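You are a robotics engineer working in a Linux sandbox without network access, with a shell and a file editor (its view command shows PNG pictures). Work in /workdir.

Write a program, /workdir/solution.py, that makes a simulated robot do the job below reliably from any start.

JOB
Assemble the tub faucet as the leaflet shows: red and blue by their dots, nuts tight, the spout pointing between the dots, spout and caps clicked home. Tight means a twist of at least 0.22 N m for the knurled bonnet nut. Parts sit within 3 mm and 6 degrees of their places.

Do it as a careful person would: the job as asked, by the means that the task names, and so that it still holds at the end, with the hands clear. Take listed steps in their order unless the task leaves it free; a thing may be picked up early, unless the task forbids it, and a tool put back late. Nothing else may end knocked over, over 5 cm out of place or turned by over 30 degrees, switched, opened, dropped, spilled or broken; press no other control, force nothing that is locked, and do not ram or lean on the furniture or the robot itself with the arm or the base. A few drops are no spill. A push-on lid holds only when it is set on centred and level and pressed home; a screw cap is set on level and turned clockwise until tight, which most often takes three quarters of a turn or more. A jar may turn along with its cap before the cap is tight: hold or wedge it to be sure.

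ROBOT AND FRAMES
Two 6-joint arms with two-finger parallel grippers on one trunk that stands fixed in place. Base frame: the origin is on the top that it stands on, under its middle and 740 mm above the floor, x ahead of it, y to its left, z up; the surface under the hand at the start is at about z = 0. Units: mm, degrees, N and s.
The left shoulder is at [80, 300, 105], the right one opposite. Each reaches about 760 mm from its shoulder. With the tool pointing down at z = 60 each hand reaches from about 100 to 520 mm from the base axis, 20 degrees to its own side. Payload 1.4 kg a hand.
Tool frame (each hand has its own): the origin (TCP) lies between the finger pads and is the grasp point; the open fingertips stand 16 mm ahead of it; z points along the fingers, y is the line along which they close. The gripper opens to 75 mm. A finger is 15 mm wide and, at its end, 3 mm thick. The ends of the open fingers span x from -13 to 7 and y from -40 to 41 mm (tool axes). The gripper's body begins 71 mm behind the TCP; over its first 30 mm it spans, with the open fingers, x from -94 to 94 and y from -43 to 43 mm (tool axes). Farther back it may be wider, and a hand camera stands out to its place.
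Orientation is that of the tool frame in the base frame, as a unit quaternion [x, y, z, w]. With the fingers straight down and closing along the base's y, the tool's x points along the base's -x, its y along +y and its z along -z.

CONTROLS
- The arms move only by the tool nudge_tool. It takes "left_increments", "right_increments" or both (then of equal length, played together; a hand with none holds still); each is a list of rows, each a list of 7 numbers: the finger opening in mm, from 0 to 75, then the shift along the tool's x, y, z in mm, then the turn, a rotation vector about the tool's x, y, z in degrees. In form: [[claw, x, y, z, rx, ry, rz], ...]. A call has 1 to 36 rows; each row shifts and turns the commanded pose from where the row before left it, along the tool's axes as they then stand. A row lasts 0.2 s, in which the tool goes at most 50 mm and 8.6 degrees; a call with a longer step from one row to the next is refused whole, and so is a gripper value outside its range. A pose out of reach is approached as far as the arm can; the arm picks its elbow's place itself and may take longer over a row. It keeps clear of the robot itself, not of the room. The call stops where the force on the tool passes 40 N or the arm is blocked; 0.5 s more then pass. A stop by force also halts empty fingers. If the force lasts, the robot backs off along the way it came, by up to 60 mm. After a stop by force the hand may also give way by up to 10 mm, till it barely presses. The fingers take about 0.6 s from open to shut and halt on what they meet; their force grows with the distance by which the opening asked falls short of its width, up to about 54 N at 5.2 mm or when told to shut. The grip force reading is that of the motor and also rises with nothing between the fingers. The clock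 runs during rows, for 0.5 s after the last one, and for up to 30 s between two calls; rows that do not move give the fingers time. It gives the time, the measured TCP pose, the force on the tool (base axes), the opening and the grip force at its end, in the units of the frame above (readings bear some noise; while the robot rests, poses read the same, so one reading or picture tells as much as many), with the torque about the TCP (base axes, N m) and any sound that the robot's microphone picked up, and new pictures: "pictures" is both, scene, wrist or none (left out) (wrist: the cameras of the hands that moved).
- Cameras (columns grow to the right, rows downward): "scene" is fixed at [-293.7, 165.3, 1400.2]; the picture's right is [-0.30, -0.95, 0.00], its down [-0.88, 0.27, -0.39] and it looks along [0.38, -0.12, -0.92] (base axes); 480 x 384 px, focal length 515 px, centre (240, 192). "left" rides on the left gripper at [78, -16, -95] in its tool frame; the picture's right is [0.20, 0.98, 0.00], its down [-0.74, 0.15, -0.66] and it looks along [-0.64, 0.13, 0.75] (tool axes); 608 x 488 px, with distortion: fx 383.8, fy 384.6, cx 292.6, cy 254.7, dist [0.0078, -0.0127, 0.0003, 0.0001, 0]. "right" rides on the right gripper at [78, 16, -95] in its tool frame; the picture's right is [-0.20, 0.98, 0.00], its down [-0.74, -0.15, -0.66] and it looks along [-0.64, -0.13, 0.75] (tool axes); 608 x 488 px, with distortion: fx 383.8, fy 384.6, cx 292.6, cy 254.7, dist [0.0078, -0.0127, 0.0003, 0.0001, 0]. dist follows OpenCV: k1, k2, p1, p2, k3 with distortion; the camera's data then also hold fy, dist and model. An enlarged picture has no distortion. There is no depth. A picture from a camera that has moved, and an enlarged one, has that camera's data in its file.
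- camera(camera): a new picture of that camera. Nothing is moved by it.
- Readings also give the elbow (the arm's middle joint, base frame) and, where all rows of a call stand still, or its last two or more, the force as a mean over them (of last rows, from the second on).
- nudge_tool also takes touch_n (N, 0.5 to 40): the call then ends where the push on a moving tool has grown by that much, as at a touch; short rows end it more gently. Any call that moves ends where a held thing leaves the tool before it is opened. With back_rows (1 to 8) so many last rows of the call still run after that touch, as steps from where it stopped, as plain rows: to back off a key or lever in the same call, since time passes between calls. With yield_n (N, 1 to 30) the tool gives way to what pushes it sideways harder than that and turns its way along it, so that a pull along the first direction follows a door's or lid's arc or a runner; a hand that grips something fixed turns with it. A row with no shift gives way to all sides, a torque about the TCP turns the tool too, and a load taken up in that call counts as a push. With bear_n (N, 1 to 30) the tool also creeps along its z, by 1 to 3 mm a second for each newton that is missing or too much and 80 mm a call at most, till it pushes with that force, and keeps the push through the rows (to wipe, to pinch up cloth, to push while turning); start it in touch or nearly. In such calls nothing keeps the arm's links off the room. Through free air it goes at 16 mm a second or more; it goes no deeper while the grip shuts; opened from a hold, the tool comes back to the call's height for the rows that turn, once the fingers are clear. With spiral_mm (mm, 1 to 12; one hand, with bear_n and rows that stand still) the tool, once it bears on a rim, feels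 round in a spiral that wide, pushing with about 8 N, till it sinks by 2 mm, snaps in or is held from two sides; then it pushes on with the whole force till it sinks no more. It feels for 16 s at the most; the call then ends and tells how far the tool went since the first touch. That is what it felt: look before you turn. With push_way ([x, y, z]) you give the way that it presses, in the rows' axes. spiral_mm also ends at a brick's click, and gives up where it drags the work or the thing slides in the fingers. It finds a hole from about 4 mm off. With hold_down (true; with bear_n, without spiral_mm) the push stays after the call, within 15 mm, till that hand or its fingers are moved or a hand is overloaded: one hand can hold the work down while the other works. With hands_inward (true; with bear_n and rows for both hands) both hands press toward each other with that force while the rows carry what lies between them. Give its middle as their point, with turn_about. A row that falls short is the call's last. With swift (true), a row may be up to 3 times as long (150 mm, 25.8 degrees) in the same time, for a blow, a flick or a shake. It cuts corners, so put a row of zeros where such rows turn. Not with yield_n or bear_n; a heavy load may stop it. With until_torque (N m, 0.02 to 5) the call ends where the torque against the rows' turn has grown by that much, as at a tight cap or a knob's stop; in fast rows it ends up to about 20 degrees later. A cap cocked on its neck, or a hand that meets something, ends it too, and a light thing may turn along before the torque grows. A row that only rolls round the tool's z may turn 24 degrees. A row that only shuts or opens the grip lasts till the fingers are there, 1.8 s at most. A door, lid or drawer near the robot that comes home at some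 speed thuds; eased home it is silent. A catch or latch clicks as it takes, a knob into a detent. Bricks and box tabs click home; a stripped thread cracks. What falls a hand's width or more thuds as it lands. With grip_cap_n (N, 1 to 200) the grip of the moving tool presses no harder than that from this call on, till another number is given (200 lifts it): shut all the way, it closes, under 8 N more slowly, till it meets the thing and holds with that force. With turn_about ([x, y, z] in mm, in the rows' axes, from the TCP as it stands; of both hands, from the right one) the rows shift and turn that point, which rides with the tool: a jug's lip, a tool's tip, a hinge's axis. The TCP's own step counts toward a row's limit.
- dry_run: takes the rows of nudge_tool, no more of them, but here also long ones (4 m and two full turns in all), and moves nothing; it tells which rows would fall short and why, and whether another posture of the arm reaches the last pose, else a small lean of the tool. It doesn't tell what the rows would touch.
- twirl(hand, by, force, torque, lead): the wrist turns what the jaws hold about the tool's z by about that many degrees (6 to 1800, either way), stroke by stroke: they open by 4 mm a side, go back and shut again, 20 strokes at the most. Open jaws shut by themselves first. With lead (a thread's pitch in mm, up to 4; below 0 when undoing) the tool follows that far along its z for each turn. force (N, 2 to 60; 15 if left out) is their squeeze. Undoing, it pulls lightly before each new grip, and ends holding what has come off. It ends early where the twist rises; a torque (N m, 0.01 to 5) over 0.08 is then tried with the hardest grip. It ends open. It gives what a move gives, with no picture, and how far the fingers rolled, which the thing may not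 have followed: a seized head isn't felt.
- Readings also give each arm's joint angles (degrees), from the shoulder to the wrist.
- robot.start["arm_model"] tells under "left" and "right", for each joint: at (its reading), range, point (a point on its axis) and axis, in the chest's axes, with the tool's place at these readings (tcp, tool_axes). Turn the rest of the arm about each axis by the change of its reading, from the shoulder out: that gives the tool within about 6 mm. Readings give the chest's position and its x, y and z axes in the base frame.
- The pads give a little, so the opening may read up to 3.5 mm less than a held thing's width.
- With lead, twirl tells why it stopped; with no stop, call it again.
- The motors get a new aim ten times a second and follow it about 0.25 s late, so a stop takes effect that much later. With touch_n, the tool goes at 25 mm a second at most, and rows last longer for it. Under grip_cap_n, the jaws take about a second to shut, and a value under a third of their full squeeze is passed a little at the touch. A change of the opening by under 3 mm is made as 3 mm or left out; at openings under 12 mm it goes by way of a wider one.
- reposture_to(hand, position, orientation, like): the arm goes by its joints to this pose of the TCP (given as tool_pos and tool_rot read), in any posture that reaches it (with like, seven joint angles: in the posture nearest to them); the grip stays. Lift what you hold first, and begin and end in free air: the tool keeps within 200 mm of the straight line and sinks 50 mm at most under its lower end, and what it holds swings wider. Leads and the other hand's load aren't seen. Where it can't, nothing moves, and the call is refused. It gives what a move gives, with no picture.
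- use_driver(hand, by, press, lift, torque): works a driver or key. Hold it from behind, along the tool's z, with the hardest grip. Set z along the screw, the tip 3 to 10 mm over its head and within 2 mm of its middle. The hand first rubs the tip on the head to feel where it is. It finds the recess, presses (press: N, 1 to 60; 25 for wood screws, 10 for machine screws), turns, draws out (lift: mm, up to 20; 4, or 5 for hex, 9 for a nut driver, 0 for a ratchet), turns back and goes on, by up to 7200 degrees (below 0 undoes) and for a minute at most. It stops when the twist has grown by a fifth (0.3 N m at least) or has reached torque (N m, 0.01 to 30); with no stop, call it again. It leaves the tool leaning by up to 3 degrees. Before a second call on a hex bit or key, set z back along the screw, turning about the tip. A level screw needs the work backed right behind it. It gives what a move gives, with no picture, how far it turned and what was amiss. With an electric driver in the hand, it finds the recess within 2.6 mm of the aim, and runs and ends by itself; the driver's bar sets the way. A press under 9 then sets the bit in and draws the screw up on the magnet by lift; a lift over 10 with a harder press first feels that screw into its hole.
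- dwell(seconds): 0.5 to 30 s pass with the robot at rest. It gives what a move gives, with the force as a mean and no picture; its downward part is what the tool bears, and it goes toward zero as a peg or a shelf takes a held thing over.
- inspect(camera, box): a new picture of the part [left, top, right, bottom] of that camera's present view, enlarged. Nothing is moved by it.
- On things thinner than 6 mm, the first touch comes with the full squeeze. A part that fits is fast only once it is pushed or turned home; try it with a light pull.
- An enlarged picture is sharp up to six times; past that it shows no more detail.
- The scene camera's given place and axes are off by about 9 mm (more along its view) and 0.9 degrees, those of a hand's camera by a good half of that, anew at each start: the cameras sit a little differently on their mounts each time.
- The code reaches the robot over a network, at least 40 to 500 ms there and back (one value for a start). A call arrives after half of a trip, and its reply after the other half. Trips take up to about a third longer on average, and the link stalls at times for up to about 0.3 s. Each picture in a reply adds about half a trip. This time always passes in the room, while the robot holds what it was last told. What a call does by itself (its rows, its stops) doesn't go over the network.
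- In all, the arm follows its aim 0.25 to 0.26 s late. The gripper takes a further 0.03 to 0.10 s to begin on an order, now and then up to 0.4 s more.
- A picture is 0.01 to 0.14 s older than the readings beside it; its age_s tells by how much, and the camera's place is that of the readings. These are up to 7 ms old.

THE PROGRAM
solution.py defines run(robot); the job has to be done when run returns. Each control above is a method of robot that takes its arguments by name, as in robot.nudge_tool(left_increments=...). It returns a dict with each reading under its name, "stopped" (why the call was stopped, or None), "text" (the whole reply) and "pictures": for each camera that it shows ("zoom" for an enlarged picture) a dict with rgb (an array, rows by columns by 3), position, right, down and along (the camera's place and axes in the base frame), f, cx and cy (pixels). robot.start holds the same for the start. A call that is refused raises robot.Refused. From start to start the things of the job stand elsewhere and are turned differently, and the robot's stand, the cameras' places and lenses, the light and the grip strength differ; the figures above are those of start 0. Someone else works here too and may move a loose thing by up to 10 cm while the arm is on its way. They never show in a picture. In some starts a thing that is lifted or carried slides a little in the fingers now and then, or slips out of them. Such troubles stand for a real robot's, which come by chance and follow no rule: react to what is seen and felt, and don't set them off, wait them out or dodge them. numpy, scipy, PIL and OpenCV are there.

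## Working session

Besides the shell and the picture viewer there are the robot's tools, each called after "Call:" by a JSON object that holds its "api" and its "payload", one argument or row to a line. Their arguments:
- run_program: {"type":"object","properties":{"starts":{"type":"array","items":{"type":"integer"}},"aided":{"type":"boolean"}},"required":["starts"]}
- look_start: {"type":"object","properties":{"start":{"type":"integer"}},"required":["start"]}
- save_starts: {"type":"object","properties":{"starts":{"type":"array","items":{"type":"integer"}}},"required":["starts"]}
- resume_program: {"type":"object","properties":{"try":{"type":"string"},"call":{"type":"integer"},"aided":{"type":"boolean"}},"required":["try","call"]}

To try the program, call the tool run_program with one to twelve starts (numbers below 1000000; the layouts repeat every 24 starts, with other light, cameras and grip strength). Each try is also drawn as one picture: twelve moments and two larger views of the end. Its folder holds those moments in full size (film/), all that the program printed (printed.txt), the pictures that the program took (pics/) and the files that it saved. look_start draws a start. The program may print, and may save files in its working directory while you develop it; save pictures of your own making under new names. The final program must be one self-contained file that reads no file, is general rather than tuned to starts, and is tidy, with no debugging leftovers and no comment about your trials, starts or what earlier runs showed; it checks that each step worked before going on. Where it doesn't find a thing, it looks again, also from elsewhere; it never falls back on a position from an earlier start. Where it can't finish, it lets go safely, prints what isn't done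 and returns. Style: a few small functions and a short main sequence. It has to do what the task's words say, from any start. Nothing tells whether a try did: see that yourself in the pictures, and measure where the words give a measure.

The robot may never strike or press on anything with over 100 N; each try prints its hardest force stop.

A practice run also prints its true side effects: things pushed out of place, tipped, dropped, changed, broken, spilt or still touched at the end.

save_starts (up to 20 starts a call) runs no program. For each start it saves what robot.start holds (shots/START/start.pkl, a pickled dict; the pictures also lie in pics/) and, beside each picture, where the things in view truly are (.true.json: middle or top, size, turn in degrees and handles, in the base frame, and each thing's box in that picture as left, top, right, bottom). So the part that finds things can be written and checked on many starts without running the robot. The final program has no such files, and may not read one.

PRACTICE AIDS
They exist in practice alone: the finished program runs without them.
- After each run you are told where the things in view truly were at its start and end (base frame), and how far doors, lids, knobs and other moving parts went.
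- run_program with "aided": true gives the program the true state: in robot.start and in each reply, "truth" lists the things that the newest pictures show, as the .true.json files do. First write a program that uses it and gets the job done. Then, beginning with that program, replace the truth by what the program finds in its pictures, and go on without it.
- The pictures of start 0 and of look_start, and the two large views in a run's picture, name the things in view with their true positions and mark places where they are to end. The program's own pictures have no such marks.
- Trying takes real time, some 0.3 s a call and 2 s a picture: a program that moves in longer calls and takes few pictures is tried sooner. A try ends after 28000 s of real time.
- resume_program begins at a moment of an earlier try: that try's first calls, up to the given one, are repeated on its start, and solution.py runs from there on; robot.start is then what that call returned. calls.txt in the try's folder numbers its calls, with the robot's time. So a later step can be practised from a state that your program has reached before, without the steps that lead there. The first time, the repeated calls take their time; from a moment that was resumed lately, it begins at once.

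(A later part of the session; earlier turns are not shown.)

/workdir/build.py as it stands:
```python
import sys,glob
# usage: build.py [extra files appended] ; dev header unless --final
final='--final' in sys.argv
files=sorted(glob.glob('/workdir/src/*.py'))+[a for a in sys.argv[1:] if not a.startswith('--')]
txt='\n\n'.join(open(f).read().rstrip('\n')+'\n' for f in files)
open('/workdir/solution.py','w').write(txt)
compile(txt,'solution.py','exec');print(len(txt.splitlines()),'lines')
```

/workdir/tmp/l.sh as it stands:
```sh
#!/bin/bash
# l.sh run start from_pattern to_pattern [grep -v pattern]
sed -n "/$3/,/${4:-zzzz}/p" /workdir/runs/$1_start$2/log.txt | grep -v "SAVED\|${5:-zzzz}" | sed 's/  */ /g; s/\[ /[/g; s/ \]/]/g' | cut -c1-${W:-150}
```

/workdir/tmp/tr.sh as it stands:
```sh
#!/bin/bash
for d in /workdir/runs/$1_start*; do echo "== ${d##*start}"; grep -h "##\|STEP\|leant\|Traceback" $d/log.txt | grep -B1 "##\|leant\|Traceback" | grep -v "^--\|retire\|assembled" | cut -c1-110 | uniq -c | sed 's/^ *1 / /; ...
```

Call:
{"api": "run_program", "payload": {
  "starts": [220,221,222,223,224,225,226,227,228,229],
  "aided": true
}}

```text
start 220: the program ran to its end; ended at 3348 s after 1446 calls; force stops 0; side effects: none; picture: runs/050_start220/film.png
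truly, at the start (base frame, mm): faucet deck plate middle [355.0, 11.0, 43.0], turned 92.0 degrees; valve cartridge middle [214.0, 220.0, 41.0], turned 88.0 degrees; valve cover middle [173.0, -40.0, 21.0], turned 137.0 degrees; crystal knob middle [44.0, -127.0, 18.0], turned -15.0 degrees; valve cartridge middle [361.0, 242.0, 41.0], turned -175.0 degrees; valve cover middle [581.0, -285.0, 21.0], turned -172.0 degrees; crystal knob middle [160.0, 124.0, 18.0], turned 101.0 degrees; spout flange middle [287.0, -382.0, 6.0], turned -101.0 degrees; knurled bonnet nut middle [250.0, -129.0, 11.0], turned -142.0 degrees; index cap middle [261.0, -290.0, 7.0], turned -23.0 degrees; knurled bonnet nut middle [425.0, -237.0, 11.0], turned -92.0 degrees; index cap middle [355.0, -254.0, 7.0], turned 62.0 degrees; arched spout middle [353.0, 415.0, 80.0], turned -70.0 degrees; diverter button middle [210.0, 307.0, 9.0], turned 96.0 degrees; spout holder middle [354.0, 415.0, 44.0], turned -70.0 degrees; leaflet middle [617.0, 103.0, 133.0], turned -86.0 degrees
truly, at the end (base frame, mm): faucet deck plate middle [354.0, 11.0, 43.0], turned 92.0 degrees; valve cover middle [349.0, 126.0, 67.0], turned -178.0 degrees; crystal knob middle [359.0, -104.0, 105.0], turned 54.0 degrees; valve cover middle [358.0, -103.0, 67.0], turned -139.0 degrees; crystal knob middle [350.0, 126.0, 105.0], turned 14.0 degrees; spout flange middle [342.0, 10.0, 52.0], turned -17.0 degrees; index cap middle [359.0, -104.0, 130.0], turned -63.0 degrees; index cap middle [350.0, 126.0, 130.0], turned 70.0 degrees; arched spout middle [400.0, 11.0, 118.0], turned 91.0 degrees; diverter button middle [412.0, 12.0, 178.0], turned 67.0 degrees; spout holder middle [354.0, 415.0, 44.0], turned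 -70.0 degrees
The faucet is assembled.

start 221: the program ran to its end; ended at 2075 s after 929 calls; force stops 0; side effects: none; picture: runs/050_start221/film.png
truly, at the start (base frame, mm): faucet deck plate middle [321.0, 195.0, 43.0], turned -94.0 degrees; valve cartridge middle [509.0, 204.0, 11.0], turned 153.0 degrees; valve cover middle [139.0, -153.0, 21.0], turned 9.0 degrees; crystal knob middle [191.0, 126.0, 18.0], turned 10.0 degrees; valve cartridge middle [491.0, 685.0, 41.0], turned -69.0 degrees; valve cover middle [436.0, -58.0, 21.0], turned 40.0 degrees; crystal knob middle [141.0, -231.0, 18.0], turned -7.0 degrees; spout flange middle [471.0, 262.0, 6.0], turned 156.0 degrees; knurled bonnet nut middle [201.0, -25.0, 11.0], turned -88.0 degrees; knurled bonnet nut middle [286.0, -79.0, 11.0], turned 163.0 degrees; arched spout middle [365.0, 517.0, 80.0], turned -90.0 degrees; leaflet middle [635.0, 298.0, 133.0], turned -90.0 degrees; spout holder middle [365.0, 517.0, 44.0], turned -90.0 degrees
truly, at the end (base frame, mm): faucet deck plate middle [321.0, 196.0, 43.0], turned -94.0 degrees; valve cover middle [313.0, 81.0, 67.0], turned 96.0 degrees; crystal knob middle [312.0, 81.0, 105.0], turned 37.0 degrees; valve cover middle [328.0, 311.0, 67.0], turned 89.0 degrees; crystal knob middle [329.0, 310.0, 105.0], turned 54.0 degrees; spout flange middle [332.0, 195.0, 52.0], turned 135.0 degrees; index cap middle [329.0, 310.0, 130.0], turned 10.0 degrees; index cap middle [313.0, 81.0, 130.0], turned -48.0 degrees; arched spout middle [275.0, 199.0, 118.0], turned -94.0 degrees; diverter button middle [263.0, 200.0, 178.0], turned 169.0 degrees; spout holder middle [365.0, 517.0, 44.0], turned -90.0 degrees
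The faucet is assembled.

start 222: the program ran to its end; ended at 2090 s after 895 calls; force stops 0; side effects: none; picture: runs/050_start222/film.png
truly, at the start (base frame, mm): faucet deck plate middle [412.0, 269.0, 43.0], turned 90.0 degrees; valve cartridge middle [245.0, 428.0, 41.0], turned 161.0 degrees; valve cover middle [531.0, 32.0, 21.0], turned 59.0 degrees; crystal knob middle [464.0, -219.0, 18.0], turned -31.0 degrees; valve cartridge middle [463.0, 594.0, 41.0], turned 86.0 degrees; valve cover middle [431.0, -29.0, 21.0], turned 137.0 degrees; crystal knob middle [88.0, 92.0, 18.0], turned 125.0 degrees; spout flange middle [228.0, -207.0, 6.0], turned -75.0 degrees; knurled bonnet nut middle [262.0, 148.0, 11.0], turned -106.0 degrees; index cap middle [210.0, -60.0, 7.0], turned -121.0 degrees; knurled bonnet nut middle [305.0, -42.0, 11.0], turned -111.0 degrees; arched spout middle [311.0, 590.0, 80.0], turned -64.0 degrees; diverter button middle [173.0, 308.0, 9.0], turned 119.0 degrees; leaflet middle [613.0, 332.0, 133.0], turned -82.0 degrees; spout holder middle [311.0, 591.0, 44.0], turned -64.0 degrees
truly, at the end (base frame, mm): faucet deck plate middle [413.0, 269.0, 43.0], turned 91.0 degrees; valve cover middle [412.0, 154.0, 67.0], turned 64.0 degrees; crystal knob middle [412.0, 384.0, 105.0], turned 106.0 degrees; valve cover middle [412.0, 384.0, 67.0], turned -171.0 degrees; crystal knob middle [414.0, 154.0, 105.0], turned -133.0 degrees; spout flange middle [401.0, 269.0, 52.0], turned -9.0 degrees; index cap middle [414.0, 154.0, 130.0], turned -66.0 degrees; index cap middle [411.0, 384.0, 130.0], turned -28.0 degrees; arched spout middle [459.0, 268.0, 117.0], turned 89.0 degrees; diverter button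 middle [471.0, 268.0, 177.0], turned -58.0 degrees; spout holder middle [311.0, 591.0, 44.0], turned -64.0 degrees; leaflet middle [613.0, 332.0, 133.0], turned -82.0 degrees
The faucet is assembled.

start 223: the program ran to its end; ended at 1746 s after 857 calls; force stops 0; side effects: none; picture: runs/050_start223/film.png
truly, at the start (base frame, mm): faucet deck plate middle [305.0, 210.0, 43.0], turned -89.0 degrees; valve cartridge middle [192.0, 208.0, 41.0], turned -2.0 degrees; valve cover middle [66.0, 143.0, 21.0], turned 3.0 degrees; crystal knob middle [432.0, 140.0, 18.0], turned 79.0 degrees; valve cartridge middle [410.0, 250.0, 41.0], turned -58.0 degrees; valve cover middle [468.0, -278.0, 21.0], turned -169.0 degrees; crystal knob middle [258.0, -159.0, 18.0], turned 126.0 degrees; spout flange middle [624.0, -164.0, 6.0], turned -20.0 degrees; knurled bonnet nut middle [165.0, 11.0, 11.0], turned 1.0 degrees; index cap middle [273.0, -92.0, 7.0], turned 164.0 degrees; knurled bonnet nut middle [392.0, -180.0, 11.0], turned -138.0 degrees; index cap middle [444.0, -30.0, 7.0], turned -111.0 degrees; arched spout middle [409.0, 526.0, 80.0], turned -99.0 degrees; diverter button middle [143.0, 95.0, 9.0], turned -1.0 degrees; spout holder middle [409.0, 526.0, 44.0], turned -99.0 degrees; leaflet middle [612.0, 132.0, 133.0], turned -93.0 degrees
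truly, at the end (base frame, mm): faucet deck plate middle [304.0, 211.0, 43.0], turned -89.0 degrees; valve cover middle [306.0, 94.0, 67.0], turned -37.0 degrees; crystal knob middle [306.0, 95.0, 105.0], turned 63.0 degrees; valve cover middle [301.0, 326.0, 67.0], turned -30.0 degrees; crystal knob middle [302.0, 326.0, 105.0], turned -155.0 degrees; spout flange middle [316.0, 211.0, 52.0], turned -14.0 degrees; index cap middle [302.0, 326.0, 130.0], turned -129.0 degrees; index cap middle [306.0, 96.0, 130.0], turned -103.0 degrees; arched spout middle [258.0, 209.0, 118.0], turned -88.0 degrees; diverter button middle [246.0, 209.0, 178.0], turned 152.0 degrees; spout holder middle [410.0, 526.0, 44.0], turned -99.0 degrees
The faucet is assembled.

start 224: the program ran to its end; ended at 2205 s after 1013 calls; force stops 0; side effects: none; picture: runs/050_start224/film.png
truly, at the start (base frame, mm): faucet deck plate middle [291.0, 324.0, 43.0], turned 38.0 degrees; valve cartridge middle [776.0, 401.0, 41.0], turned -63.0 degrees; valve cover middle [573.0, 220.0, 21.0], turned 163.0 degrees; crystal knob middle [276.0, -193.0, 18.0], turned 84.0 degrees; valve cartridge middle [545.0, 146.0, 41.0], turned 79.0 degrees; valve cover middle [390.0, 126.0, 21.0], turned 3.0 degrees; crystal knob middle [117.0, 133.0, 18.0], turned 151.0 degrees; spout flange middle [364.0, -46.0, 6.0], turned -172.0 degrees; knurled bonnet nut middle [199.0, 35.0, 11.0], turned -151.0 degrees; knurled bonnet nut middle [181.0, -137.0, 11.0], turned -138.0 degrees; arched spout middle [645.0, 482.0, 80.0], turned -140.0 degrees; diverter button middle [613.0, 300.0, 9.0], turned -30.0 degrees; spout holder middle [645.0, 482.0, 44.0], turned -140.0 degrees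; leaflet middle [693.0, -12.0, 133.0], turned -135.0 degrees
truly, at the end (base frame, mm): faucet deck plate middle [290.0, 325.0, 43.0], turned 38.0 degrees; valve cover middle [200.0, 255.0, 67.0], turned -159.0 degrees; crystal knob middle [381.0, 396.0, 105.0], turned 153.0 degrees; valve cover middle [380.0, 396.0, 67.0], turned 39.0 degrees; crystal knob middle [200.0, 254.0, 105.0], turned -172.0 degrees; spout flange middle [283.0, 333.0, 52.0], turned -111.0 degrees; index cap middle [200.0, 254.0, 130.0], turned -88.0 degrees; index cap middle [381.0, 396.0, 130.0], turned -177.0 degrees; arched spout middle [320.0, 290.0, 118.0], turned 39.0 degrees; diverter button middle [327.0, 280.0, 178.0], turned -27.0 degrees
The faucet is assembled.

start 225: the program ran to its end; ended at 1721 s after 797 calls; force stops 0; side effects: none; picture: runs/050_start225/film.png
truly, at the start (base frame, mm): faucet deck plate middle [283.0, 110.0, 43.0], turned 177.0 degrees; valve cartridge middle [251.0, 358.0, 41.0], turned 19.0 degrees; valve cover middle [555.0, -164.0, 21.0], turned -115.0 degrees; crystal knob middle [264.0, 259.0, 18.0], turned 18.0 degrees; valve cartridge middle [228.0, 434.0, 41.0], turned -88.0 degrees; valve cover middle [131.0, -205.0, 21.0], turned 62.0 degrees; crystal knob middle [378.0, -219.0, 18.0], turned 78.0 degrees; spout flange middle [108.0, -61.0, 6.0], turned -22.0 degrees; knurled bonnet nut middle [222.0, -57.0, 11.0], turned -150.0 degrees; index cap middle [223.0, -135.0, 7.0], turned -71.0 degrees; knurled bonnet nut middle [290.0, -286.0, 11.0], turned -77.0 degrees; arched spout middle [354.0, 519.0, 80.0], turned -94.0 degrees; spout holder middle [354.0, 519.0, 44.0], turned -94.0 degrees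; leaflet middle [596.0, 117.0, 133.0], turned -91.0 degrees
truly, at the end (base frame, mm): faucet deck plate middle [283.0, 110.0, 43.0], turned 177.0 degrees; valve cover middle [398.0, 104.0, 67.0], turned -118.0 degrees; valve cover middle [168.0, 115.0, 67.0], turned -80.0 degrees; crystal knob middle [397.0, 104.0, 105.0], turned 148.0 degrees; spout flange middle [282.0, 98.0, 52.0], turned -14.0 degrees; index cap middle [398.0, 104.0, 130.0], turned -37.0 degrees; arched spout middle [286.0, 155.0, 118.0], turned 176.0 degrees; diverter button middle [287.0, 167.0, 178.0], turned 106.0 degrees; spout holder middle [354.0, 519.0, 44.0], turned -94.0 degrees
The faucet is assembled.

start 226: the program ran to its end; ended at 1927 s after 836 calls; force stops 0; side effects: none; picture: runs/050_start226/film.png
truly, at the start (base frame, mm): faucet deck plate middle [311.0, 142.0, 43.0], turned 155.0 degrees; valve cover middle [349.0, -338.0, 21.0], turned -57.0 degrees; crystal knob middle [489.0, -48.0, 18.0], turned -22.0 degrees; valve cartridge middle [392.0, 635.0, 41.0], turned -6.0 degrees; valve cover middle [136.0, -193.0, 21.0], turned -43.0 degrees; crystal knob middle [200.0, -45.0, 18.0], turned -125.0 degrees; spout flange middle [121.0, -41.0, 6.0], turned -172.0 degrees; knurled bonnet nut middle [305.0, -50.0, 11.0], turned -81.0 degrees; index cap middle [235.0, -121.0, 7.0], turned -121.0 degrees; knurled bonnet nut middle [428.0, -185.0, 11.0], turned 179.0 degrees; index cap middle [403.0, -96.0, 7.0], turned 136.0 degrees; arched spout middle [345.0, 497.0, 80.0], turned -92.0 degrees; spout holder middle [345.0, 497.0, 44.0], turned -92.0 degrees; leaflet middle [650.0, 279.0, 133.0], turned -91.0 degrees
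truly, at the end (base frame, mm): faucet deck plate middle [311.0, 142.0, 43.0], turned 155.0 degrees; valve cover middle [206.0, 191.0, 67.0], turned 74.0 degrees; crystal knob middle [206.0, 191.0, 105.0], turned 1.0 degrees; valve cover middle [415.0, 95.0, 67.0], turned 16.0 degrees; crystal knob middle [415.0, 94.0, 105.0], turned -77.0 degrees; spout flange middle [305.0, 132.0, 52.0], turned 175.0 degrees; index cap middle [415.0, 94.0, 130.0], turned -74.0 degrees; index cap middle [206.0, 191.0, 130.0], turned 147.0 degrees; arched spout middle [329.0, 184.0, 118.0], turned 156.0 degrees; diverter button middle [334.0, 196.0, 178.0], turned 5.0 degrees; spout holder middle [345.0, 497.0, 44.0], turned -92.0 degrees
a look is left out: the right arm finds no free way
a look is left out: the right arm finds no free way
The faucet is assembled.

start 227: the program ran to its end; ended at 1701 s after 835 calls; force stops 0; side effects: none; picture: runs/050_start227/film.png
truly, at the start (base frame, mm): faucet deck plate middle [283.0, 33.0, 43.0], turned 144.0 degrees; valve cartridge middle [499.0, 180.0, 41.0], turned -99.0 degrees; valve cover middle [189.0, -443.0, 21.0], turned -98.0 degrees; crystal knob middle [424.0, -497.0, 18.0], turned 73.0 degrees; valve cartridge middle [538.0, 473.0, 41.0], turned 33.0 degrees; valve cover middle [365.0, -234.0, 21.0], turned -170.0 degrees; crystal knob middle [139.0, -220.0, 18.0], turned 21.0 degrees; spout flange middle [253.0, -351.0, 6.0], turned -96.0 degrees; knurled bonnet nut middle [274.0, -224.0, 11.0], turned 93.0 degrees; knurled bonnet nut middle [430.0, -389.0, 11.0], turned 10.0 degrees; arched spout middle [374.0, 328.0, 80.0], turned -83.0 degrees; diverter button middle [149.0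, 350.0, 9.0], turned 17.0 degrees; spout holder middle [374.0, 328.0, 44.0], turned -83.0 degrees; leaflet middle [639.0, 29.0, 133.0], turned -88.0 degrees
truly, at the end (base frame, mm): faucet deck plate middle [282.0, 33.0, 43.0], turned 144.0 degrees; valve cover middle [190.0, 100.0, 67.0], turned 143.0 degrees; crystal knob middle [189.0, 100.0, 105.0], turned -180.0 degrees; valve cover middle [376.0, -36.0, 67.0], turned -146.0 degrees; crystal knob middle [376.0, -35.0, 105.0], turned -63.0 degrees; spout flange middle [275.0, 22.0, 52.0], turned -120.0 degrees; index cap middle [376.0, -35.0, 130.0], turned 59.0 degrees; index cap middle [189.0, 100.0, 130.0], turned -34.0 degrees; arched spout middle [309.0, 70.0, 118.0], turned 145.0 degrees; diverter button middle [316.0, 80.0, 178.0], turned 42.0 degrees; spout holder middle [374.0, 328.0, 44.0], turned -83.0 degrees
The faucet is assembled.

start 228: the program ran to its end; ended at 2433 s after 1107 calls; force stops 0; side effects: none; picture: runs/050_start228/film.png
truly, at the start (base frame, mm): faucet deck plate middle [320.0, 218.0, 43.0], turned -93.0 degrees; valve cartridge middle [418.0, 285.0, 41.0], turned -35.0 degrees; valve cover middle [438.0, 144.0, 21.0], turned 88.0 degrees; crystal knob middle [134.0, 95.0, 18.0], turned 179.0 degrees; valve cartridge middle [456.0, 401.0, 41.0], turned 42.0 degrees; valve cover middle [549.0, -103.0, 21.0], turned -159.0 degrees; crystal knob middle [392.0, -187.0, 18.0], turned -26.0 degrees; spout flange middle [548.0, -214.0, 6.0], turned 42.0 degrees; knurled bonnet nut middle [279.0, -93.0, 11.0], turned -115.0 degrees; index cap middle [165.0, -214.0, 7.0], turned -56.0 degrees; knurled bonnet nut middle [357.0, -71.0,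 11.0], turned -81.0 degrees; arched spout middle [375.0, 567.0, 80.0], turned -98.0 degrees; leaflet middle [604.0, 201.0, 133.0], turned -86.0 degrees; spout holder middle [375.0, 567.0, 44.0], turned -98.0 degrees
truly, at the end (base frame, mm): faucet deck plate middle [320.0, 218.0, 43.0], turned -93.0 degrees; valve cover middle [313.0, 103.0, 67.0], turned 54.0 degrees; crystal knob middle [326.0, 333.0, 105.0], turned -93.0 degrees; valve cover middle [326.0, 334.0, 67.0], turned -72.0 degrees; crystal knob middle [314.0, 103.0, 105.0], turned 13.0 degrees; spout flange middle [332.0, 218.0, 52.0], turned 141.0 degrees; index cap middle [326.0, 333.0, 130.0], turned 67.0 degrees; index cap middle [314.0, 103.0, 130.0], turned -38.0 degrees; arched spout middle [275.0, 221.0, 118.0], turned -93.0 degrees; diverter button middle [262.0, 221.0, 178.0], turned -54.0 degrees; spout holder middle [376.0, 567.0, 44.0], turned -97.0 degrees
The faucet is assembled.

start 229: the program ran to its end; ended at 1728 s after 801 calls; force stops 0; side effects: none; picture: runs/050_start229/film.png
truly, at the start (base frame, mm): faucet deck plate middle [290.0, 274.0, 43.0], turned -44.0 degrees; valve cartridge middle [216.0, 482.0, 41.0], turned -29.0 degrees; valve cover middle [524.0, -49.0, 21.0], turned -174.0 degrees; crystal knob middle [322.0, -99.0, 18.0], turned 9.0 degrees; valve cartridge middle [491.0, 697.0, 41.0], turned 88.0 degrees; valve cover middle [94.0, -99.0, 21.0], turned 165.0 degrees; crystal knob middle [215.0, -14.0, 18.0], turned -75.0 degrees; spout flange middle [427.0, 6.0, 6.0], turned -12.0 degrees; knurled bonnet nut middle [283.0, 63.0, 11.0], turned 60.0 degrees; knurled bonnet nut middle [412.0, -78.0, 11.0], turned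 -111.0 degrees; index cap middle [217.0, 67.0, 7.0], turned -108.0 degrees; arched spout middle [372.0, 630.0, 80.0], turned -90.0 degrees; diverter button middle [339.0, 495.0, 9.0], turned -175.0 degrees; leaflet middle [632.0, 416.0, 133.0], turned -96.0 degrees; spout holder middle [373.0, 630.0, 44.0], turned -90.0 degrees
truly, at the end (base frame, mm): faucet deck plate middle [289.0, 274.0, 43.0], turned -44.0 degrees; valve cover middle [372.0, 194.0, 67.0], turned -158.0 degrees; crystal knob middle [372.0, 194.0, 105.0], turned 49.0 degrees; valve cover middle [206.0, 354.0, 67.0], turned -71.0 degrees; crystal knob middle [207.0, 354.0, 105.0], turned 13.0 degrees; spout flange middle [297.0, 283.0, 52.0], turned 15.0 degrees; index cap middle [207.0, 355.0, 130.0], turned 4.0 degrees; index cap middle [372.0, 194.0, 130.0], turned -69.0 degrees; arched spout middle [259.0, 241.0, 118.0], turned -43.0 degrees; diverter button middle [250.0, 232.0, 178.0], turned 130.0 degrees; spout holder middle [372.0, 630.0, 44.0], turned -90.0 degrees
The faucet is assembled.
```

```bash
cd /workdir; python3 build.py; rm -rf runs/050_start*/pics; tmp/tr.sh 050 | cut -c1-200; grep -h "left cap\|left knob" runs/050_start225/log.txt; diff solution.py tmp/final_044.py
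```

```text
2236 lines
== 220
 STEP put_on_flange
  the flange is no longer where it was
 STEP put_spout_on_spout
  a place is out of the left arm's reach
      2  the spout does not go home
== 221
== 222
== 223
 STEP put_on_blue_cap
  the blue cap is not in the fingers
== 224
 STEP put_on_red_cartridge
  the fingers do not get round the red cartridge
 STEP put_on_blue_cover
  the blue cover is no longer where it was
 STEP put_spout_on_spout
  the fingers do not get round the spout
== 225
 STEP put_on_blue_cover
  the blue cover is no longer where it was
  a move fell short
== 226
 STEP put_spout_on_spout
      2 ## a look is left out: the right arm finds no free way
== 227
 STEP put_on_red_cartridge
  the red cartridge is not seen on its seat
 STEP put_on_blue_cartridge
  the blue cartridge is not seen on its seat
== 228
 STEP put_on_red_cartridge
  a move was stopped (stopped in row 9 (left hand): the held thing left the tool; the commanded pose
 STEP put_on_red_nut
  a move was stopped (stopped in row 8 (left hand): the held thing left the tool; the commanded pose
 STEP put_on_blue_cover
  a move was stopped (stopped in row 10 (left hand): the held thing left the tool; the commanded pos
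 STEP put_spout_on_spout
  the spout does not go home
== 229
  left knob [397.8 103.5 106.2] 177.3 truth ([397.0, 104.0, 105.0], [87.0, 124.0], 1, 148.0)
  left knob [168.  114.2 106.2] 177.3 truth ([168.0, 115.0, 105.0], [87.0, 124.0], 1, -33.0)
  left cap [397.8 103.5 131.2] 177.3 truth ([398.0, 104.0, 130.0], [123.0, 137.0], 0, -37.0)
  left cap [168.  114.2 131.2] 177.3 truth ([168.0, 115.0, 130.0], [123.0, 137.0], 0, -30.0)
968c968
<     """Postures that may serve on a way between two others: above and behind both ends, parked, and at random between them."""
---
>     """Postures that may serve on a way between two others: above and behind both ends, and at random between them."""
975c975
<     nodes = np.vstack(nodes + [arm.parked, between + dice.normal(size=(150, 6)) * [14, 12, 14, 14, 10, 25]])
---
>     nodes = np.vstack(nodes + [between + dice.normal(size=(150, 6)) * [14, 12, 14, 14, 10, 25]])
2047c2047
<     thing, force, firm, lowest = arm.held, 6.0, 0, -9 if arm.holds_spout() else -5
---
>     thing, force, firm = arm.held, 6.0, 0
2066c2066
<         if hardest or is_beside(arm, seat) or height < lowest - 0.3 * arm.force:
---
>         if hardest or is_beside(arm, seat) or height < -5 - 0.3 * arm.force:
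```

```bash
cd /workdir && W=150 tmp/l.sh 050 220 "STEP put_spout_on" "STEP put_on_button" "looked at" | head -120
```

```text
STEP put_spout_on_spout
 plan spout left lean 16.0 at [408.1 434.9 19.2] relay (array([343.7, 10.9]), 60.0)
 [674] settle 0.71 moved [0.5 -0.1 1.2] -0.1 err [1.6 -0.1 0.4] yaw -69.7 -70.0
 lifted [353.3 415.8 118.7] -70.8 0.4 w 33.6 ([353.0, 415.0, 118.0], [57.0, 179.0], 0, -70.0) ([354.0, 415.0, 44.0], [0.0, 87.0], 0, -70.0)
 rest [343.7 10.9 56.8] tilt 0.0 tool 15.900000000000006
 [703] inhand 0.33 [369.7 62. 161.4] tilt 6.3 tcp in part 55.4 w 33.6 err [-0.3 1. 0.4] true tilt 0 yaw 154.8 153.0
## trouble: a place is out of the left arm's reach
 rest [343.7 10.9 56.8] tilt 0.0 tool 18.30000000000001
 [726] inhand 0.33 [305.9 52.9 159.4] tilt 6.2 tcp in part 54.6 w 33.6 err [1.9 0.9 0.4] true tilt 6 yaw -138.6 -137.0
 [744] inhand 0.32 [304.5 52. 160.3] tilt 1.4 tcp in part 55.8 w 33.2 err [2.5 0. 0.3] true tilt 0 yaw -135.3 -134.0
 sight [343.2 10.3 56.7] moved [-0.5 -0.6] aside [-0. 0.9] rated [0.23, 0.17, 0.23, 0.15, 0.18]
 [768] inhand 0.34 [304.5 52.9 139.9] tilt 1.1 tcp in part 55.4 w 33.2 err [2.5 0.9 -0.1] true tilt 1 yaw -137.5 -136.0
 [768] enter True depth 6.5 [342.4 11.3 78.8] miss [-0.7 1. 22.1] F [-0.7, 0.8, -2.8] 0.03 w 33.2
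 left spout [303. 51.4 116.7] -135.7 truth ([299.0, 52.0, 117.0], [53.0, 180.0], 2, -134.0)
 on_post 0.27 [298.2 52.2 115.] -132.1 4.4 ([299.0, 52.0, 117.0], [53.0, 180.0], 2, -134.0)
 found spo .27/1 
 plan spout left lean 16.0 at [344. 10.6 59.5] relay (array([343.7, 10.9]), 60.0)
 [790] settle 0.53 moved [4.9 -1. 0.2] -0.1 err [4.1 -0.7 -1.8] yaw -132.2 -134.0
 lifted [305.5 47. 157.5] -131.5 0.4 w 33.2 ([302.0, 49.0, 159.0], [96.0, 223.0], 3, -133.0) ([354.0, 415.0, 44.0], [0.0, 87.0], 0, -70.0)
 rest [343.7 10.9 56.8] tilt 0.0 tool 16.5
 [820] inhand 0.28 [375.5 58.7 159.6] tilt 4.9 tcp in part 54.1 w 33.2 err [-0.5 0.7 -1.4] true tilt 2 yaw 151.3 150.0
 sight [342.5 11.4 57.6] moved [-1.2 0.5] aside [7.8 -6.1] rated [0.31, 0.3, 0.33, 0.26, 0.19]
 [832] bear 7 [352.8 2.1 85.7] miss [10.2 -9.2 0.5] F [-2.9, 2.2, 6.0] 0.0 w 33.2
 [832] enter False depth 0.0 [352.8 2.1 85.7] miss [10.2 -9.2 28.1] F [-2.9, 2.2, 6.0] 0.0 w 33.2
 [850] inhand 0.35 [383.3 49.9 151.] tilt 4.0 tcp in part 54.6 w 33.2 err [0.3 2.9 -1.] true tilt 1 yaw 153.2 151.0
 [861] bear 7 [350.5 6.1 84.9] miss [6.9 -7.5 0.5] F [-2.3, 3.8, 2.9] -0.04 w 33.2
 [861] enter False depth 1.0 [350.5 6.1 84.9] miss [6.9 -7.5 27.4] F [-2.3, 3.8, 2.9] -0.04 w 33.2
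 [879] inhand 0.32 [381.7 52.1 151.5] tilt 4.5 tcp in part 54.9 w 33.2 err [-0.3 2.1 -0.5] true tilt 1 yaw 151.6 151.0
 [890] bear 7 [352.4 -0.8 84.8] miss [11. -9.9 0.2] F [-3.6, 1.6, 6.9] 0.04 w 33.2
 [890] enter False depth 0.8 [352.4 -0.8 84.8] miss [11. -9.9 27.2] F [-3.6, 1.6, 6.9] 0.04 w 33.2
 [909] inhand 0.31 [384.8 42.3 151.] tilt 4.2 tcp in part 54.7 w 33.2 err [0.8 1.3 0.] true tilt 2 yaw 150.3 152.0
 [920] bear 7 [339.8 12.6 85.6] miss [-0.4 0.1 1.1] F [-2.4, 2.3, 3.0] 0.01 w 33.2
 [920] enter False depth 0.5 [339.8 12.6 85.6] miss [-0.4 0.1 28.] F [-2.4, 2.3, 3.0] 0.01 w 33.2
 [938] inhand 0.35 [377.7 54.5 150.4] tilt 4.6 tcp in part 56.4 w 33.2 err [2.7 0.5 -0.6] true tilt 2 yaw 151.9 154.0
 [949] bear 7 [359.4 -5.7 83.6] miss [14.7 -16. -0.4] F [-2.7, 1.5, 4.9] 0.04 w 33.2
 [949] enter False depth 2.3 [359.4 -5.7 83.6] miss [14.7 -16. 26.] F [-2.7, 1.5, 4.9] 0.04 w 33.2
 [966] inhand 0.35 [392.9 36.6 152.2] tilt 3.0 tcp in part 54.0 w 33.2 err [1.9 -0.4 1.2] true tilt 4 yaw 152.5 155.0
 [987] inhand 0.35 [371.3 61.7 135.8] tilt 1.8 tcp in part 53.9 w 33.2 err [0.3 -1.3 1.8] true tilt 3 yaw 150.5 153.0
 [987] enter True depth 9.8 [341.2 12.2 76.3] miss [-3.5 -3.7 18.7] F [-1.2, 1.2, -3.5] 0.06 w 33.2
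 left spout [371.4 66.8 117.6] 152.3 truth ([369.0, 65.0, 116.0], [51.0, 181.0], 4, 154.0)
 on_post 0.38 [369.4 66.1 114.3] 154.9 4.0 ([369.0, 65.0, 116.0], [51.0, 181.0], 4, 154.0)
 found spo .38/1 
 plan spout right lean 24.0 at [343.2 10.4 58.5] relay None
 [1014] settle 0.50 moved [0.1 0.5 0.3] -0.4 err [0.9 1.4 -1.4] yaw 154.4 154.0
 lifted [365.9 63.1 150.4] 154.9 1.2 w 37.1 ([365.0, 61.0, 151.0], [89.0, 212.0], 1, 154.0) ([354.0, 415.0, 44.0], [0.0, 87.0], 0, -70.0)
 [1038] inhand 0.42 [397.7 14.3 158.6] tilt 0.6 tcp in part 55.1 w 37.1 err [0.7 0.3 0.6] true tilt 2 yaw 92.3 92.0
 sight [343.3 10.9 56.7] moved [-0.4 -0.] aside [-3.1 0.7] rated [0.22, 0.16, 0.18, 0.17, 0.22]
 [1066] inhand 0.39 [402.1 11.6 136.9] tilt 2.2 tcp in part 56.3 w 37.1 err [1.1 -0.4 -0.1] true tilt 3 yaw 88.8 89.0
 [1066] enter True depth 7.1 [343.1 11. 78.3] miss [-0.2 0.1 21.6] F [-0.3, -0.8, -2.6] 0.04 w 37.1
 [1075] bear 6 [344.2 9.6 56.3] miss [0.8 -1.3 -3.6] F [1.8, 1.0, -0.1] 0.01 w 37.1
 [1076] bear 6 [343.8 11.1 55.6] miss [0.4 0.2 0.8] F [2.6, 1.7, 4.8] 0.05 w 37.1
 [1077] bear 10 [348.9 10.3 53.8] miss [5.6 -0.6 -0.2] F [2.3, 0.0, 8.5] 0.0 w 37.1
 [1078] bear 10 [348.7 10. 53.8] miss [5.4 -0.9 1.5] F [1.1, -1.5, 6.6] 0.02 w 37.1
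 [1079] bear 15 [348.2 9. 53.1] miss [4.9 -1.9 0.8] F [0.4, -1.9, 9.2] 0.02 w 37.1
 [1080] bear 20 [349.5 8.6 52.3] miss [6.2 -2.3 0.7] F [2.2, 2.2, 15.5] -0.01 w 37.1
 [1081] bear 24 [349. 8. 51.6] miss [5.7 -2.9 0.8] F [-2.1, -3.5, 19.0] 0.01 w 37.1
 [1082] bear 28 [348.8 6.9 49.4] miss [5.5 -4. -0.7] F [0.8, 2.1, 21.8] -0.08 w 37.1
 [1083] bear 28 [348.5 7. 46.5] miss [5.2 -4. -1.4] F [-3.7, -4.2, 22.5] -0.07 w 37.1
 [1084] bear 28 [350.3 6.6 48.7] miss [7. -4.3 3.7] F [-0.4, 0.3, 22.0] -0.1 w 37.1
## trouble: the spout does not go home
 rest [343.7 10.9 56.8] tilt 0.0 tool 25.099999999999994
 [1105] inhand 0.34 [382.9 48.5 154.9] tilt 9.8 tcp in part 51.5 w 37.1 err [2.9 0.5 -4.1] true tilt 7 yaw 133.7 135.0
 [1123] inhand 0.34 [380.5 50. 161.] tilt 0.3 tcp in part 50.7 w 37.1 err [1.5 1. -2.] true tilt 2 yaw 134.6 135.0
 sight [343.2 10.6 56.5] moved [-0.5 -0.3] aside [-4.4 -1.] rated [0.31, 0.18, 0.23, 0.2, 0.27]
 [1151] inhand 0.48 [384.5 51.8 137.3] tilt 0.6 tcp in part 50.2 w 37.1 err [0.5 0.8 -0.7] true tilt 1 yaw 134.6 135.0
 [1151] enter True depth 7.2 [343. 11.2 77.9] miss [-0.2 0.7 21.4] F [-0.8, -1.6, -2.7] -0.01 w 37.1
 left spout [384.3 50.8 116.5] 134.3 truth ([385.0, 52.0, 117.0], [53.0, 180.0], 3, 134.0)
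 on_post 0.35 [388.2 52. 115.1] 132.9 3.4 ([385.0, 52.0, 117.0], [53.0, 180.0], 3, 134.0)
 found spo .35/3 
 plan spout right lean 24.0 at [343.9 10.2 58.6] relay None
 [1176] settle 0.45 moved [-1. 0.2 0.1] 0.2 err [2. 0.4 -1.8] yaw 133.1 134.0
 lifted [382.8 47.1 150.4] 133.0 1.1 w 37.1 ([380.0, 47.0, 151.0], [91.0, 211.0], 0, 134.0) ([354.0, 415.0, 44.0], [0.0, 87.0], 0, -70.0)
 [1200] inhand 0.43 [397.5 12. 159.1] tilt 0.5 tcp in part 55.0 w 37.1 err [0.5 -1. 0.1] true tilt 1 yaw 92.0 93.0
 sight [343.3 10.7 56.2] moved [-0.4 -0.2] aside [-3.2 -1.1] rated [0.28, 0.16, 0.2, 0.16, 0.23]
 [1226] inhand 0.40 [401.7 14.3 139.1] tilt 1.2 tcp in part 54.5 w 37.1 err [-0.3 -0.7 1.1] true tilt 3 yaw 93.2 93.0
 [1226] enter True depth 5.2 [343.4 12. 79.9] miss [0.1 1.3 23.7] F [0.2, -0.3, -1.4] 0.02 w 37.1
 [1235] bear 6 [345.7 10.6 57.3] miss [2.4 -0.1 -2.2] F [1.9, 2.2, 4.4] 0.04 w 37.1
 [1236] bear 6 [345.2 10.3 57.5] miss [1.9 -0.4 1.7] F [3.2, 2.0, 4.6] 0.07 w 37.1
 [1237] bear 10 [347.7 10.3 55.7] miss [4.4 -0.4 -0.3] F [-1.3, -4.2, 6.5] 0.04 w 37.1
 [1238] bear 10 [348.1 10.7 56.1] miss [4.7 0. 2.] F [2.9, 1.6, 7.0] 0.02 w 37.1
 [1239] bear 15 [348.2 10.1 55.4] miss [4.9 -0.7 0.8] F [-1.4, -4.0, 11.5] 0.02 w 37.1
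 [1240] bear 20 [348.6 10. 55.] miss [5.3 -0.8 1.1] F [2.4, 1.6, 14.1] -0.01 w 37.1
 [1241] bear 24 [347.6 8.8 54.3] miss [4.2 -1.9 0.8] F [-1.7, -3.0, 21.3] 0.09 w 37.1
 [1242] bear 28 [348.1 7. 52.1] miss [4.8 -3.7 -0.7] F [0.9, 1.0, 22.6] 0.0 w 37.1
 [1243] bear 28 [347.8 7.1 49.2] miss [4.5 -3.7 -1.4] F [-3.8, -3.4, 23.4] 0.16 w 37.1
 [1244] bear 28 [348.6 7.3 51.9] miss [5.3 -3.4 4.2] F [0.6, 1.8, 23.5] 0.01 w 37.1
 [1245] bear 33 [348.5 3.3 47.6] miss [5.2 -7.4 -2.9] F [-4.8, -2.1, 26.8] -0.01 w 37.1
## trouble: the spout does not go home
 rest [343.7 10.9 56.8] tilt 0.0 tool 23.5
 [1273] inhand 0.34 [381.4 48.6 160.9] tilt 3.6 tcp in part 51.2 w 37.1 err [1.4 -1.4 2.9] true tilt 5 yaw 132.2 135.0
 sight [343.4 10.4 55.9] moved [-0.3 -0.5] aside [-5.8 -4.4] rated [0.33, 0.14, 0.23, 0.22, 0.24]
 [1280] bear 7 [341.1 10.4 68.4] miss [-2.3 0. -13.5] F [1.7, 2.5, -2.1] 0.03 w 37.1
 [1297] inhand 0.40 [382.6 51.8 126.2] tilt 0.9 tcp in part 53.8 w 37.1 err [-0.4 -0.2 1.2] true tilt 1 yaw 136.1 137.0
 [1297] enter True depth 18.8 [343.6 10.3 65.6] miss [0.2 -0.2 9.7] F [1.7, 2.5, -2.1] 0.03 w 37.1
 left spout [384.5 50.6 115.9] 134.3 truth ([383.0, 54.0, 117.0], [53.0, 180.0], 2, 137.0)
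 on_post 0.37 [385.5 55.1 114.8] 136.6 3.1 ([383.0, 54.0, 117.0], [53.0, 180.0], 2, 137.0)
 found spo .37/3 
 plan spout right lean 24.0 at [343.9 11. 57.9] relay None
 [1324] settle 0.47 moved [-0.9 0.1 0.8] 0.2 err [1.4 1.3 -1.4] yaw 136.8 137.0
 lifted [382.1 50.9 151.7] 136.5 1.1 w 37.1 ([381.0, 49.0, 153.0], [92.0, 213.0], 0, 137.0) ([354.0, 415.0, 44.0], [0.0, 87.0], 0, -70.0)
 [1352] inhand 0.41 [398.9 13. 157.8] tilt 0.6 tcp in part 53.7 w 37.1 err [0.9 1. 0.8] true tilt 1 yaw 93.2 93.0
 sight [343.6 10.8 56.5] moved [-0.1 -0.1] aside [-1.9 -1.6] rated [0.27, 0.14, 0.19, 0.19, 0.24]
 [1378] inhand 0.39 [401.3 16.8 136.8] tilt 1.6 tcp in part 54.0 w 37.1 err [0.3 -0.2 0.8] true tilt 3 yaw 96.1 94.0
 [1378] enter True depth 8.0 [343.7 12.3 77.1] miss [0.1 1.5 20.6] F [-0.6, 0.3, -3.2] 0.02 w 37.1
 [1387] bear 6 [345.8 9.8 58.5] miss [2.2 -1. -0.2] F [1.9, 3.2, 2.8] 0.07 w 37.1
 [1388] bear 6 [345. 10.2 58.7] miss [1.5 -0.6 1.6] F [-1.8, -5.0, 1.2] 0.16 w 37.1
 [1389] bear 10 [345. 10. 58.2] miss [1.4 -0.7 1.1] F [0.0, -0.2, 8.2] 0.14 w 37.1
 [1390] bear 15 [344.7 9.8 57.8] miss [1.1 -1. 1.1] F [2.5, -0.5, 15.0] 0.15 w 37.1
 [1391] bear 19 [344.8 9.7 57.2] miss [1.2 -1.1 0.9] F [1.1, -0.9, 19.1] 0.15 w 37.1
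 [1392] bear 24 [343.6 8.2 54.6] miss [-0. -2.6 -1.1] F [0.8, 0.2, 21.7] 0.11 w 37.1
 [1393] bear 24 [344.8 9.6 53.6] miss [1.2 -1.1 0.5] F [-5.1, -5.0, 20.8] 0.18 w 37.1
 [1394] bear 28 [343.9 6.9 53.3] miss [0.3 -3.9 1.2] F [1.4, 0.2, 21.2] -0.01 w 37.1
 [1395] bear 33 [345.2 7.7 49.3] miss [1.6 -3.1 -2.5] F [-8.4, -4.3, 26.7] 0.11 w 37.1
 ! 1396 nudge_tool ['heard: snap']
 [1396] bear 33 [341.1 7. 49.] miss [-2.5 -3.8 1.3] F [1.3, -5.2, 24.3] -0.27 w 37.1
 left spout [401.2 13.2 116.8] 92.3 truth ([400.0, 11.0, 118.0], [57.0, 178.0], 0, 91.0)
STEP put_on_button
```

```bash
cd /workdir && W=150 tmp/l.sh 050 228 "STEP put_spout_on" "STEP put_on_button" "looked at" | head -60
```

```text
STEP put_spout_on_spout
 plan spout left lean 16.0 at [433.3 559.9 18.8] relay None
 [798] settle 0.64 moved [-0.4 -1. -0.] 0.0 err [1. -0.3 -1.2] yaw -97.8 -98.0
 lifted [376.4 567.7 114.4] -98.1 0.0 w 33.5 ([376.0, 567.0, 118.0], [57.0, 179.0], 0, -98.0) ([376.0, 567.0, 44.0], [0.0, 87.0], 0, -97.0)
 [826] inhand 0.34 [277.9 223.6 161.6] tilt 2.6 tcp in part 55.6 w 33.5 err [1.9 2.6 -1.4] true tilt 1 yaw -93.6 -92.0
 sight [334. 219.4 57.4] moved [0.7 1.5] aside [2.7 4.7] rated [0.31, 0.25, 0.24, 0.31, 0.18]
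 [852] inhand 0.33 [278.6 223.1 144.8] tilt 4.3 tcp in part 54.1 w 33.8 err [2.6 5.1 -0.2] true tilt 2 yaw -92.2 -90.0
 [852] enter False depth 2.4 [334.7 216.6 83.8] miss [0.6 -2.8 26.4] F [-0.7, 0.9, -2.1] -0.04 w 33.8
 [870] inhand 0.31 [278.8 224.3 155.6] tilt 6.6 tcp in part 54.5 w 33.8 err [2.8 6.3 -0.4] true tilt 2 yaw -90.4 -90.0
 [892] inhand 0.28 [277.6 220.8 143.] tilt 1.7 tcp in part 54.2 w 33.8 err [2.6 4.8 2.] true tilt 5 yaw -93.2 -95.0
 [892] enter True depth 4.8 [333.2 216.9 81.4] miss [1.7 -2.2 24.] F [-0.4, -0.5, -1.4] 0.02 w 33.8
 [901] bear 6 [334. 218.7 65.4] miss [2.5 -0.4 1.] F [-3.2, 1.8, 1.3] 0.28 w 33.8
 [902] bear 10 [334. 219.4 65.4] miss [2.4 0.3 1.5] F [1.0, 1.0, 8.0] 0.26 w 33.8
 [903] bear 15 [334.4 219.1 65.2] miss [2.9 -0.1 1.2] F [-3.0, 1.6, 10.8] 0.3 w 33.8
 [904] bear 20 [333.7 219.3 64.7] miss [2.1 0.2 1.] F [0.7, 0.4, 15.2] 0.26 w 33.8
 [905] bear 24 [333.6 220. 62.2] miss [2.1 0.9 -0.9] F [-5.2, 1.1, 18.9] 0.39 w 33.8
 [906] bear 24 [333.6 218.5 64.] miss [2.1 -0.6 3.3] F [-1.1, 0.3, 22.8] 0.18 w 33.8
 [907] bear 29 [333.5 219.5 61.1] miss [1.9 0.4 -1.4] F [-5.5, 1.5, 22.7] 0.21 w 33.8
 [908] bear 29 [332.5 220.2 61.3] miss [0.9 1.1 1.7] F [-1.8, 0.3, 26.0] 0.2 w 33.8
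 [909] bear 34 [334.8 219. 60.5] miss [3.3 -0.2 0.7] F [-9.7, 1.6, 26.4] 0.26 w 33.8
 [910] bear 38 [331.5 220.8 58.3] miss [-0. 1.7 -0.7] F [0.7, -1.6, 33.6] 0.35 w 33.8
 [911] bear 37 [332.1 218.3 58.] miss [0.5 -0.9 1.2] F [-8.4, 6.6, 33.4] 0.35 w 33.8
## trouble: the spout does not go home
 rest [333.3 217.9 57.4] tilt 0.0 tool 16.599999999999994
 [934] inhand 0.29 [276.6 230.9 162.7] tilt 2.0 tcp in part 53.8 w 33.8 err [3.6 2.9 0.7] true tilt 6 yaw -105.2 -106.0
 sight [333.2 218.6 57.7] moved [-0. 0.7] aside [-0.4 -0.1] rated [0.26, 0.25, 0.21, 0.26, 0.21]
 [954] inhand 0.30 [279.4 232.1 143.4] tilt 2.2 tcp in part 54.3 w 33.8 err [2.4 2.1 0.4] true tilt 4 yaw -104.8 -107.0
 [954] enter True depth 4.9 [333.2 219. 81.5] miss [-0. 0.4 23.8] F [0.6, 0.3, -2.4] 0.04 w 33.8
 left spout [277.7 233.6 117.7] -105.1 truth ([275.0, 236.0, 120.0], [56.0, 184.0], 3, -108.0)
 on_post 0.25 [275.5 238.2 116.1] -108.9 4.1 ([275.0, 236.0, 120.0], [56.0, 184.0], 3, -108.0)
 found spo .25/2 
 plan spout left lean 8.0 at [334.1 219.5 60.2] relay None
 [1003] settle 0.58 moved [2.4 -1.2 2.4] 0.2 err [2.9 0.7 -1.5] yaw -108.6 -108.0
 lifted [283.7 236.5 160.5] -108.8 0.4 w 32.9 ([282.0, 234.0, 159.0], [97.0, 221.0], 1, -108.0) ([376.0, 567.0, 44.0], [0.0, 87.0], 0, -97.0)
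 [1027] inhand 0.33 [277.1 219.6 162.] tilt 1.3 tcp in part 52.4 w 32.9 err [2.1 1.6 3.] true tilt 1 yaw -92.3 -92.0
 sight [333.6 219. 56.2] moved [0.3 1.2] aside [0.1 0.3] rated [0.27, 0.2, 0.2, 0.24, 0.17]
 [1051] inhand 0.38 [279.3 223.1 140.3] tilt 4.3 tcp in part 53.5 w 32.9 err [3.3 3.1 2.3] true tilt 1 yaw -92.6 -93.0
 [1051] enter True depth 7.7 [333. 217.7 77.1] miss [-0.5 -1.4 20.9] F [-1.3, 0.7, -3.0] 0.0 w 32.9
 [1053] bear 6 [333.3 218.8 59.3] miss [-0.3 -0.2 -0.7] F [0.6, -1.8, 1.6] -0.01 w 32.9
 [1054] bear 6 [333. 218.4 59.1] miss [-0.5 -0.6 1.4] F [2.2, -0.9, 5.2] 0.03 w 32.9
 [1055] bear 10 [333.1 218.7 57.8] miss [-0.4 -0.3 0.1] F [-1.8, 0.6, 7.6] 0.0 w 32.9
 [1056] bear 10 [333. 218. 58.] miss [-0.5 -1. 1.8] F [1.1, -1.3, 11.0] -0.02 w 32.9
 ! 1057 nudge_tool ['heard: snap']
 [1057] bear 15 [334.9 218.9 57.4] miss [1.3 -0.1 0.9] F [-0.1, 0.9, 18.1] -0.18 w 33.2
 left spout [275.9 221. 117.4] -93.1 truth ([275.0, 221.0, 118.0], [57.0, 178.0], 0, -93.0)
STEP put_on_button
```

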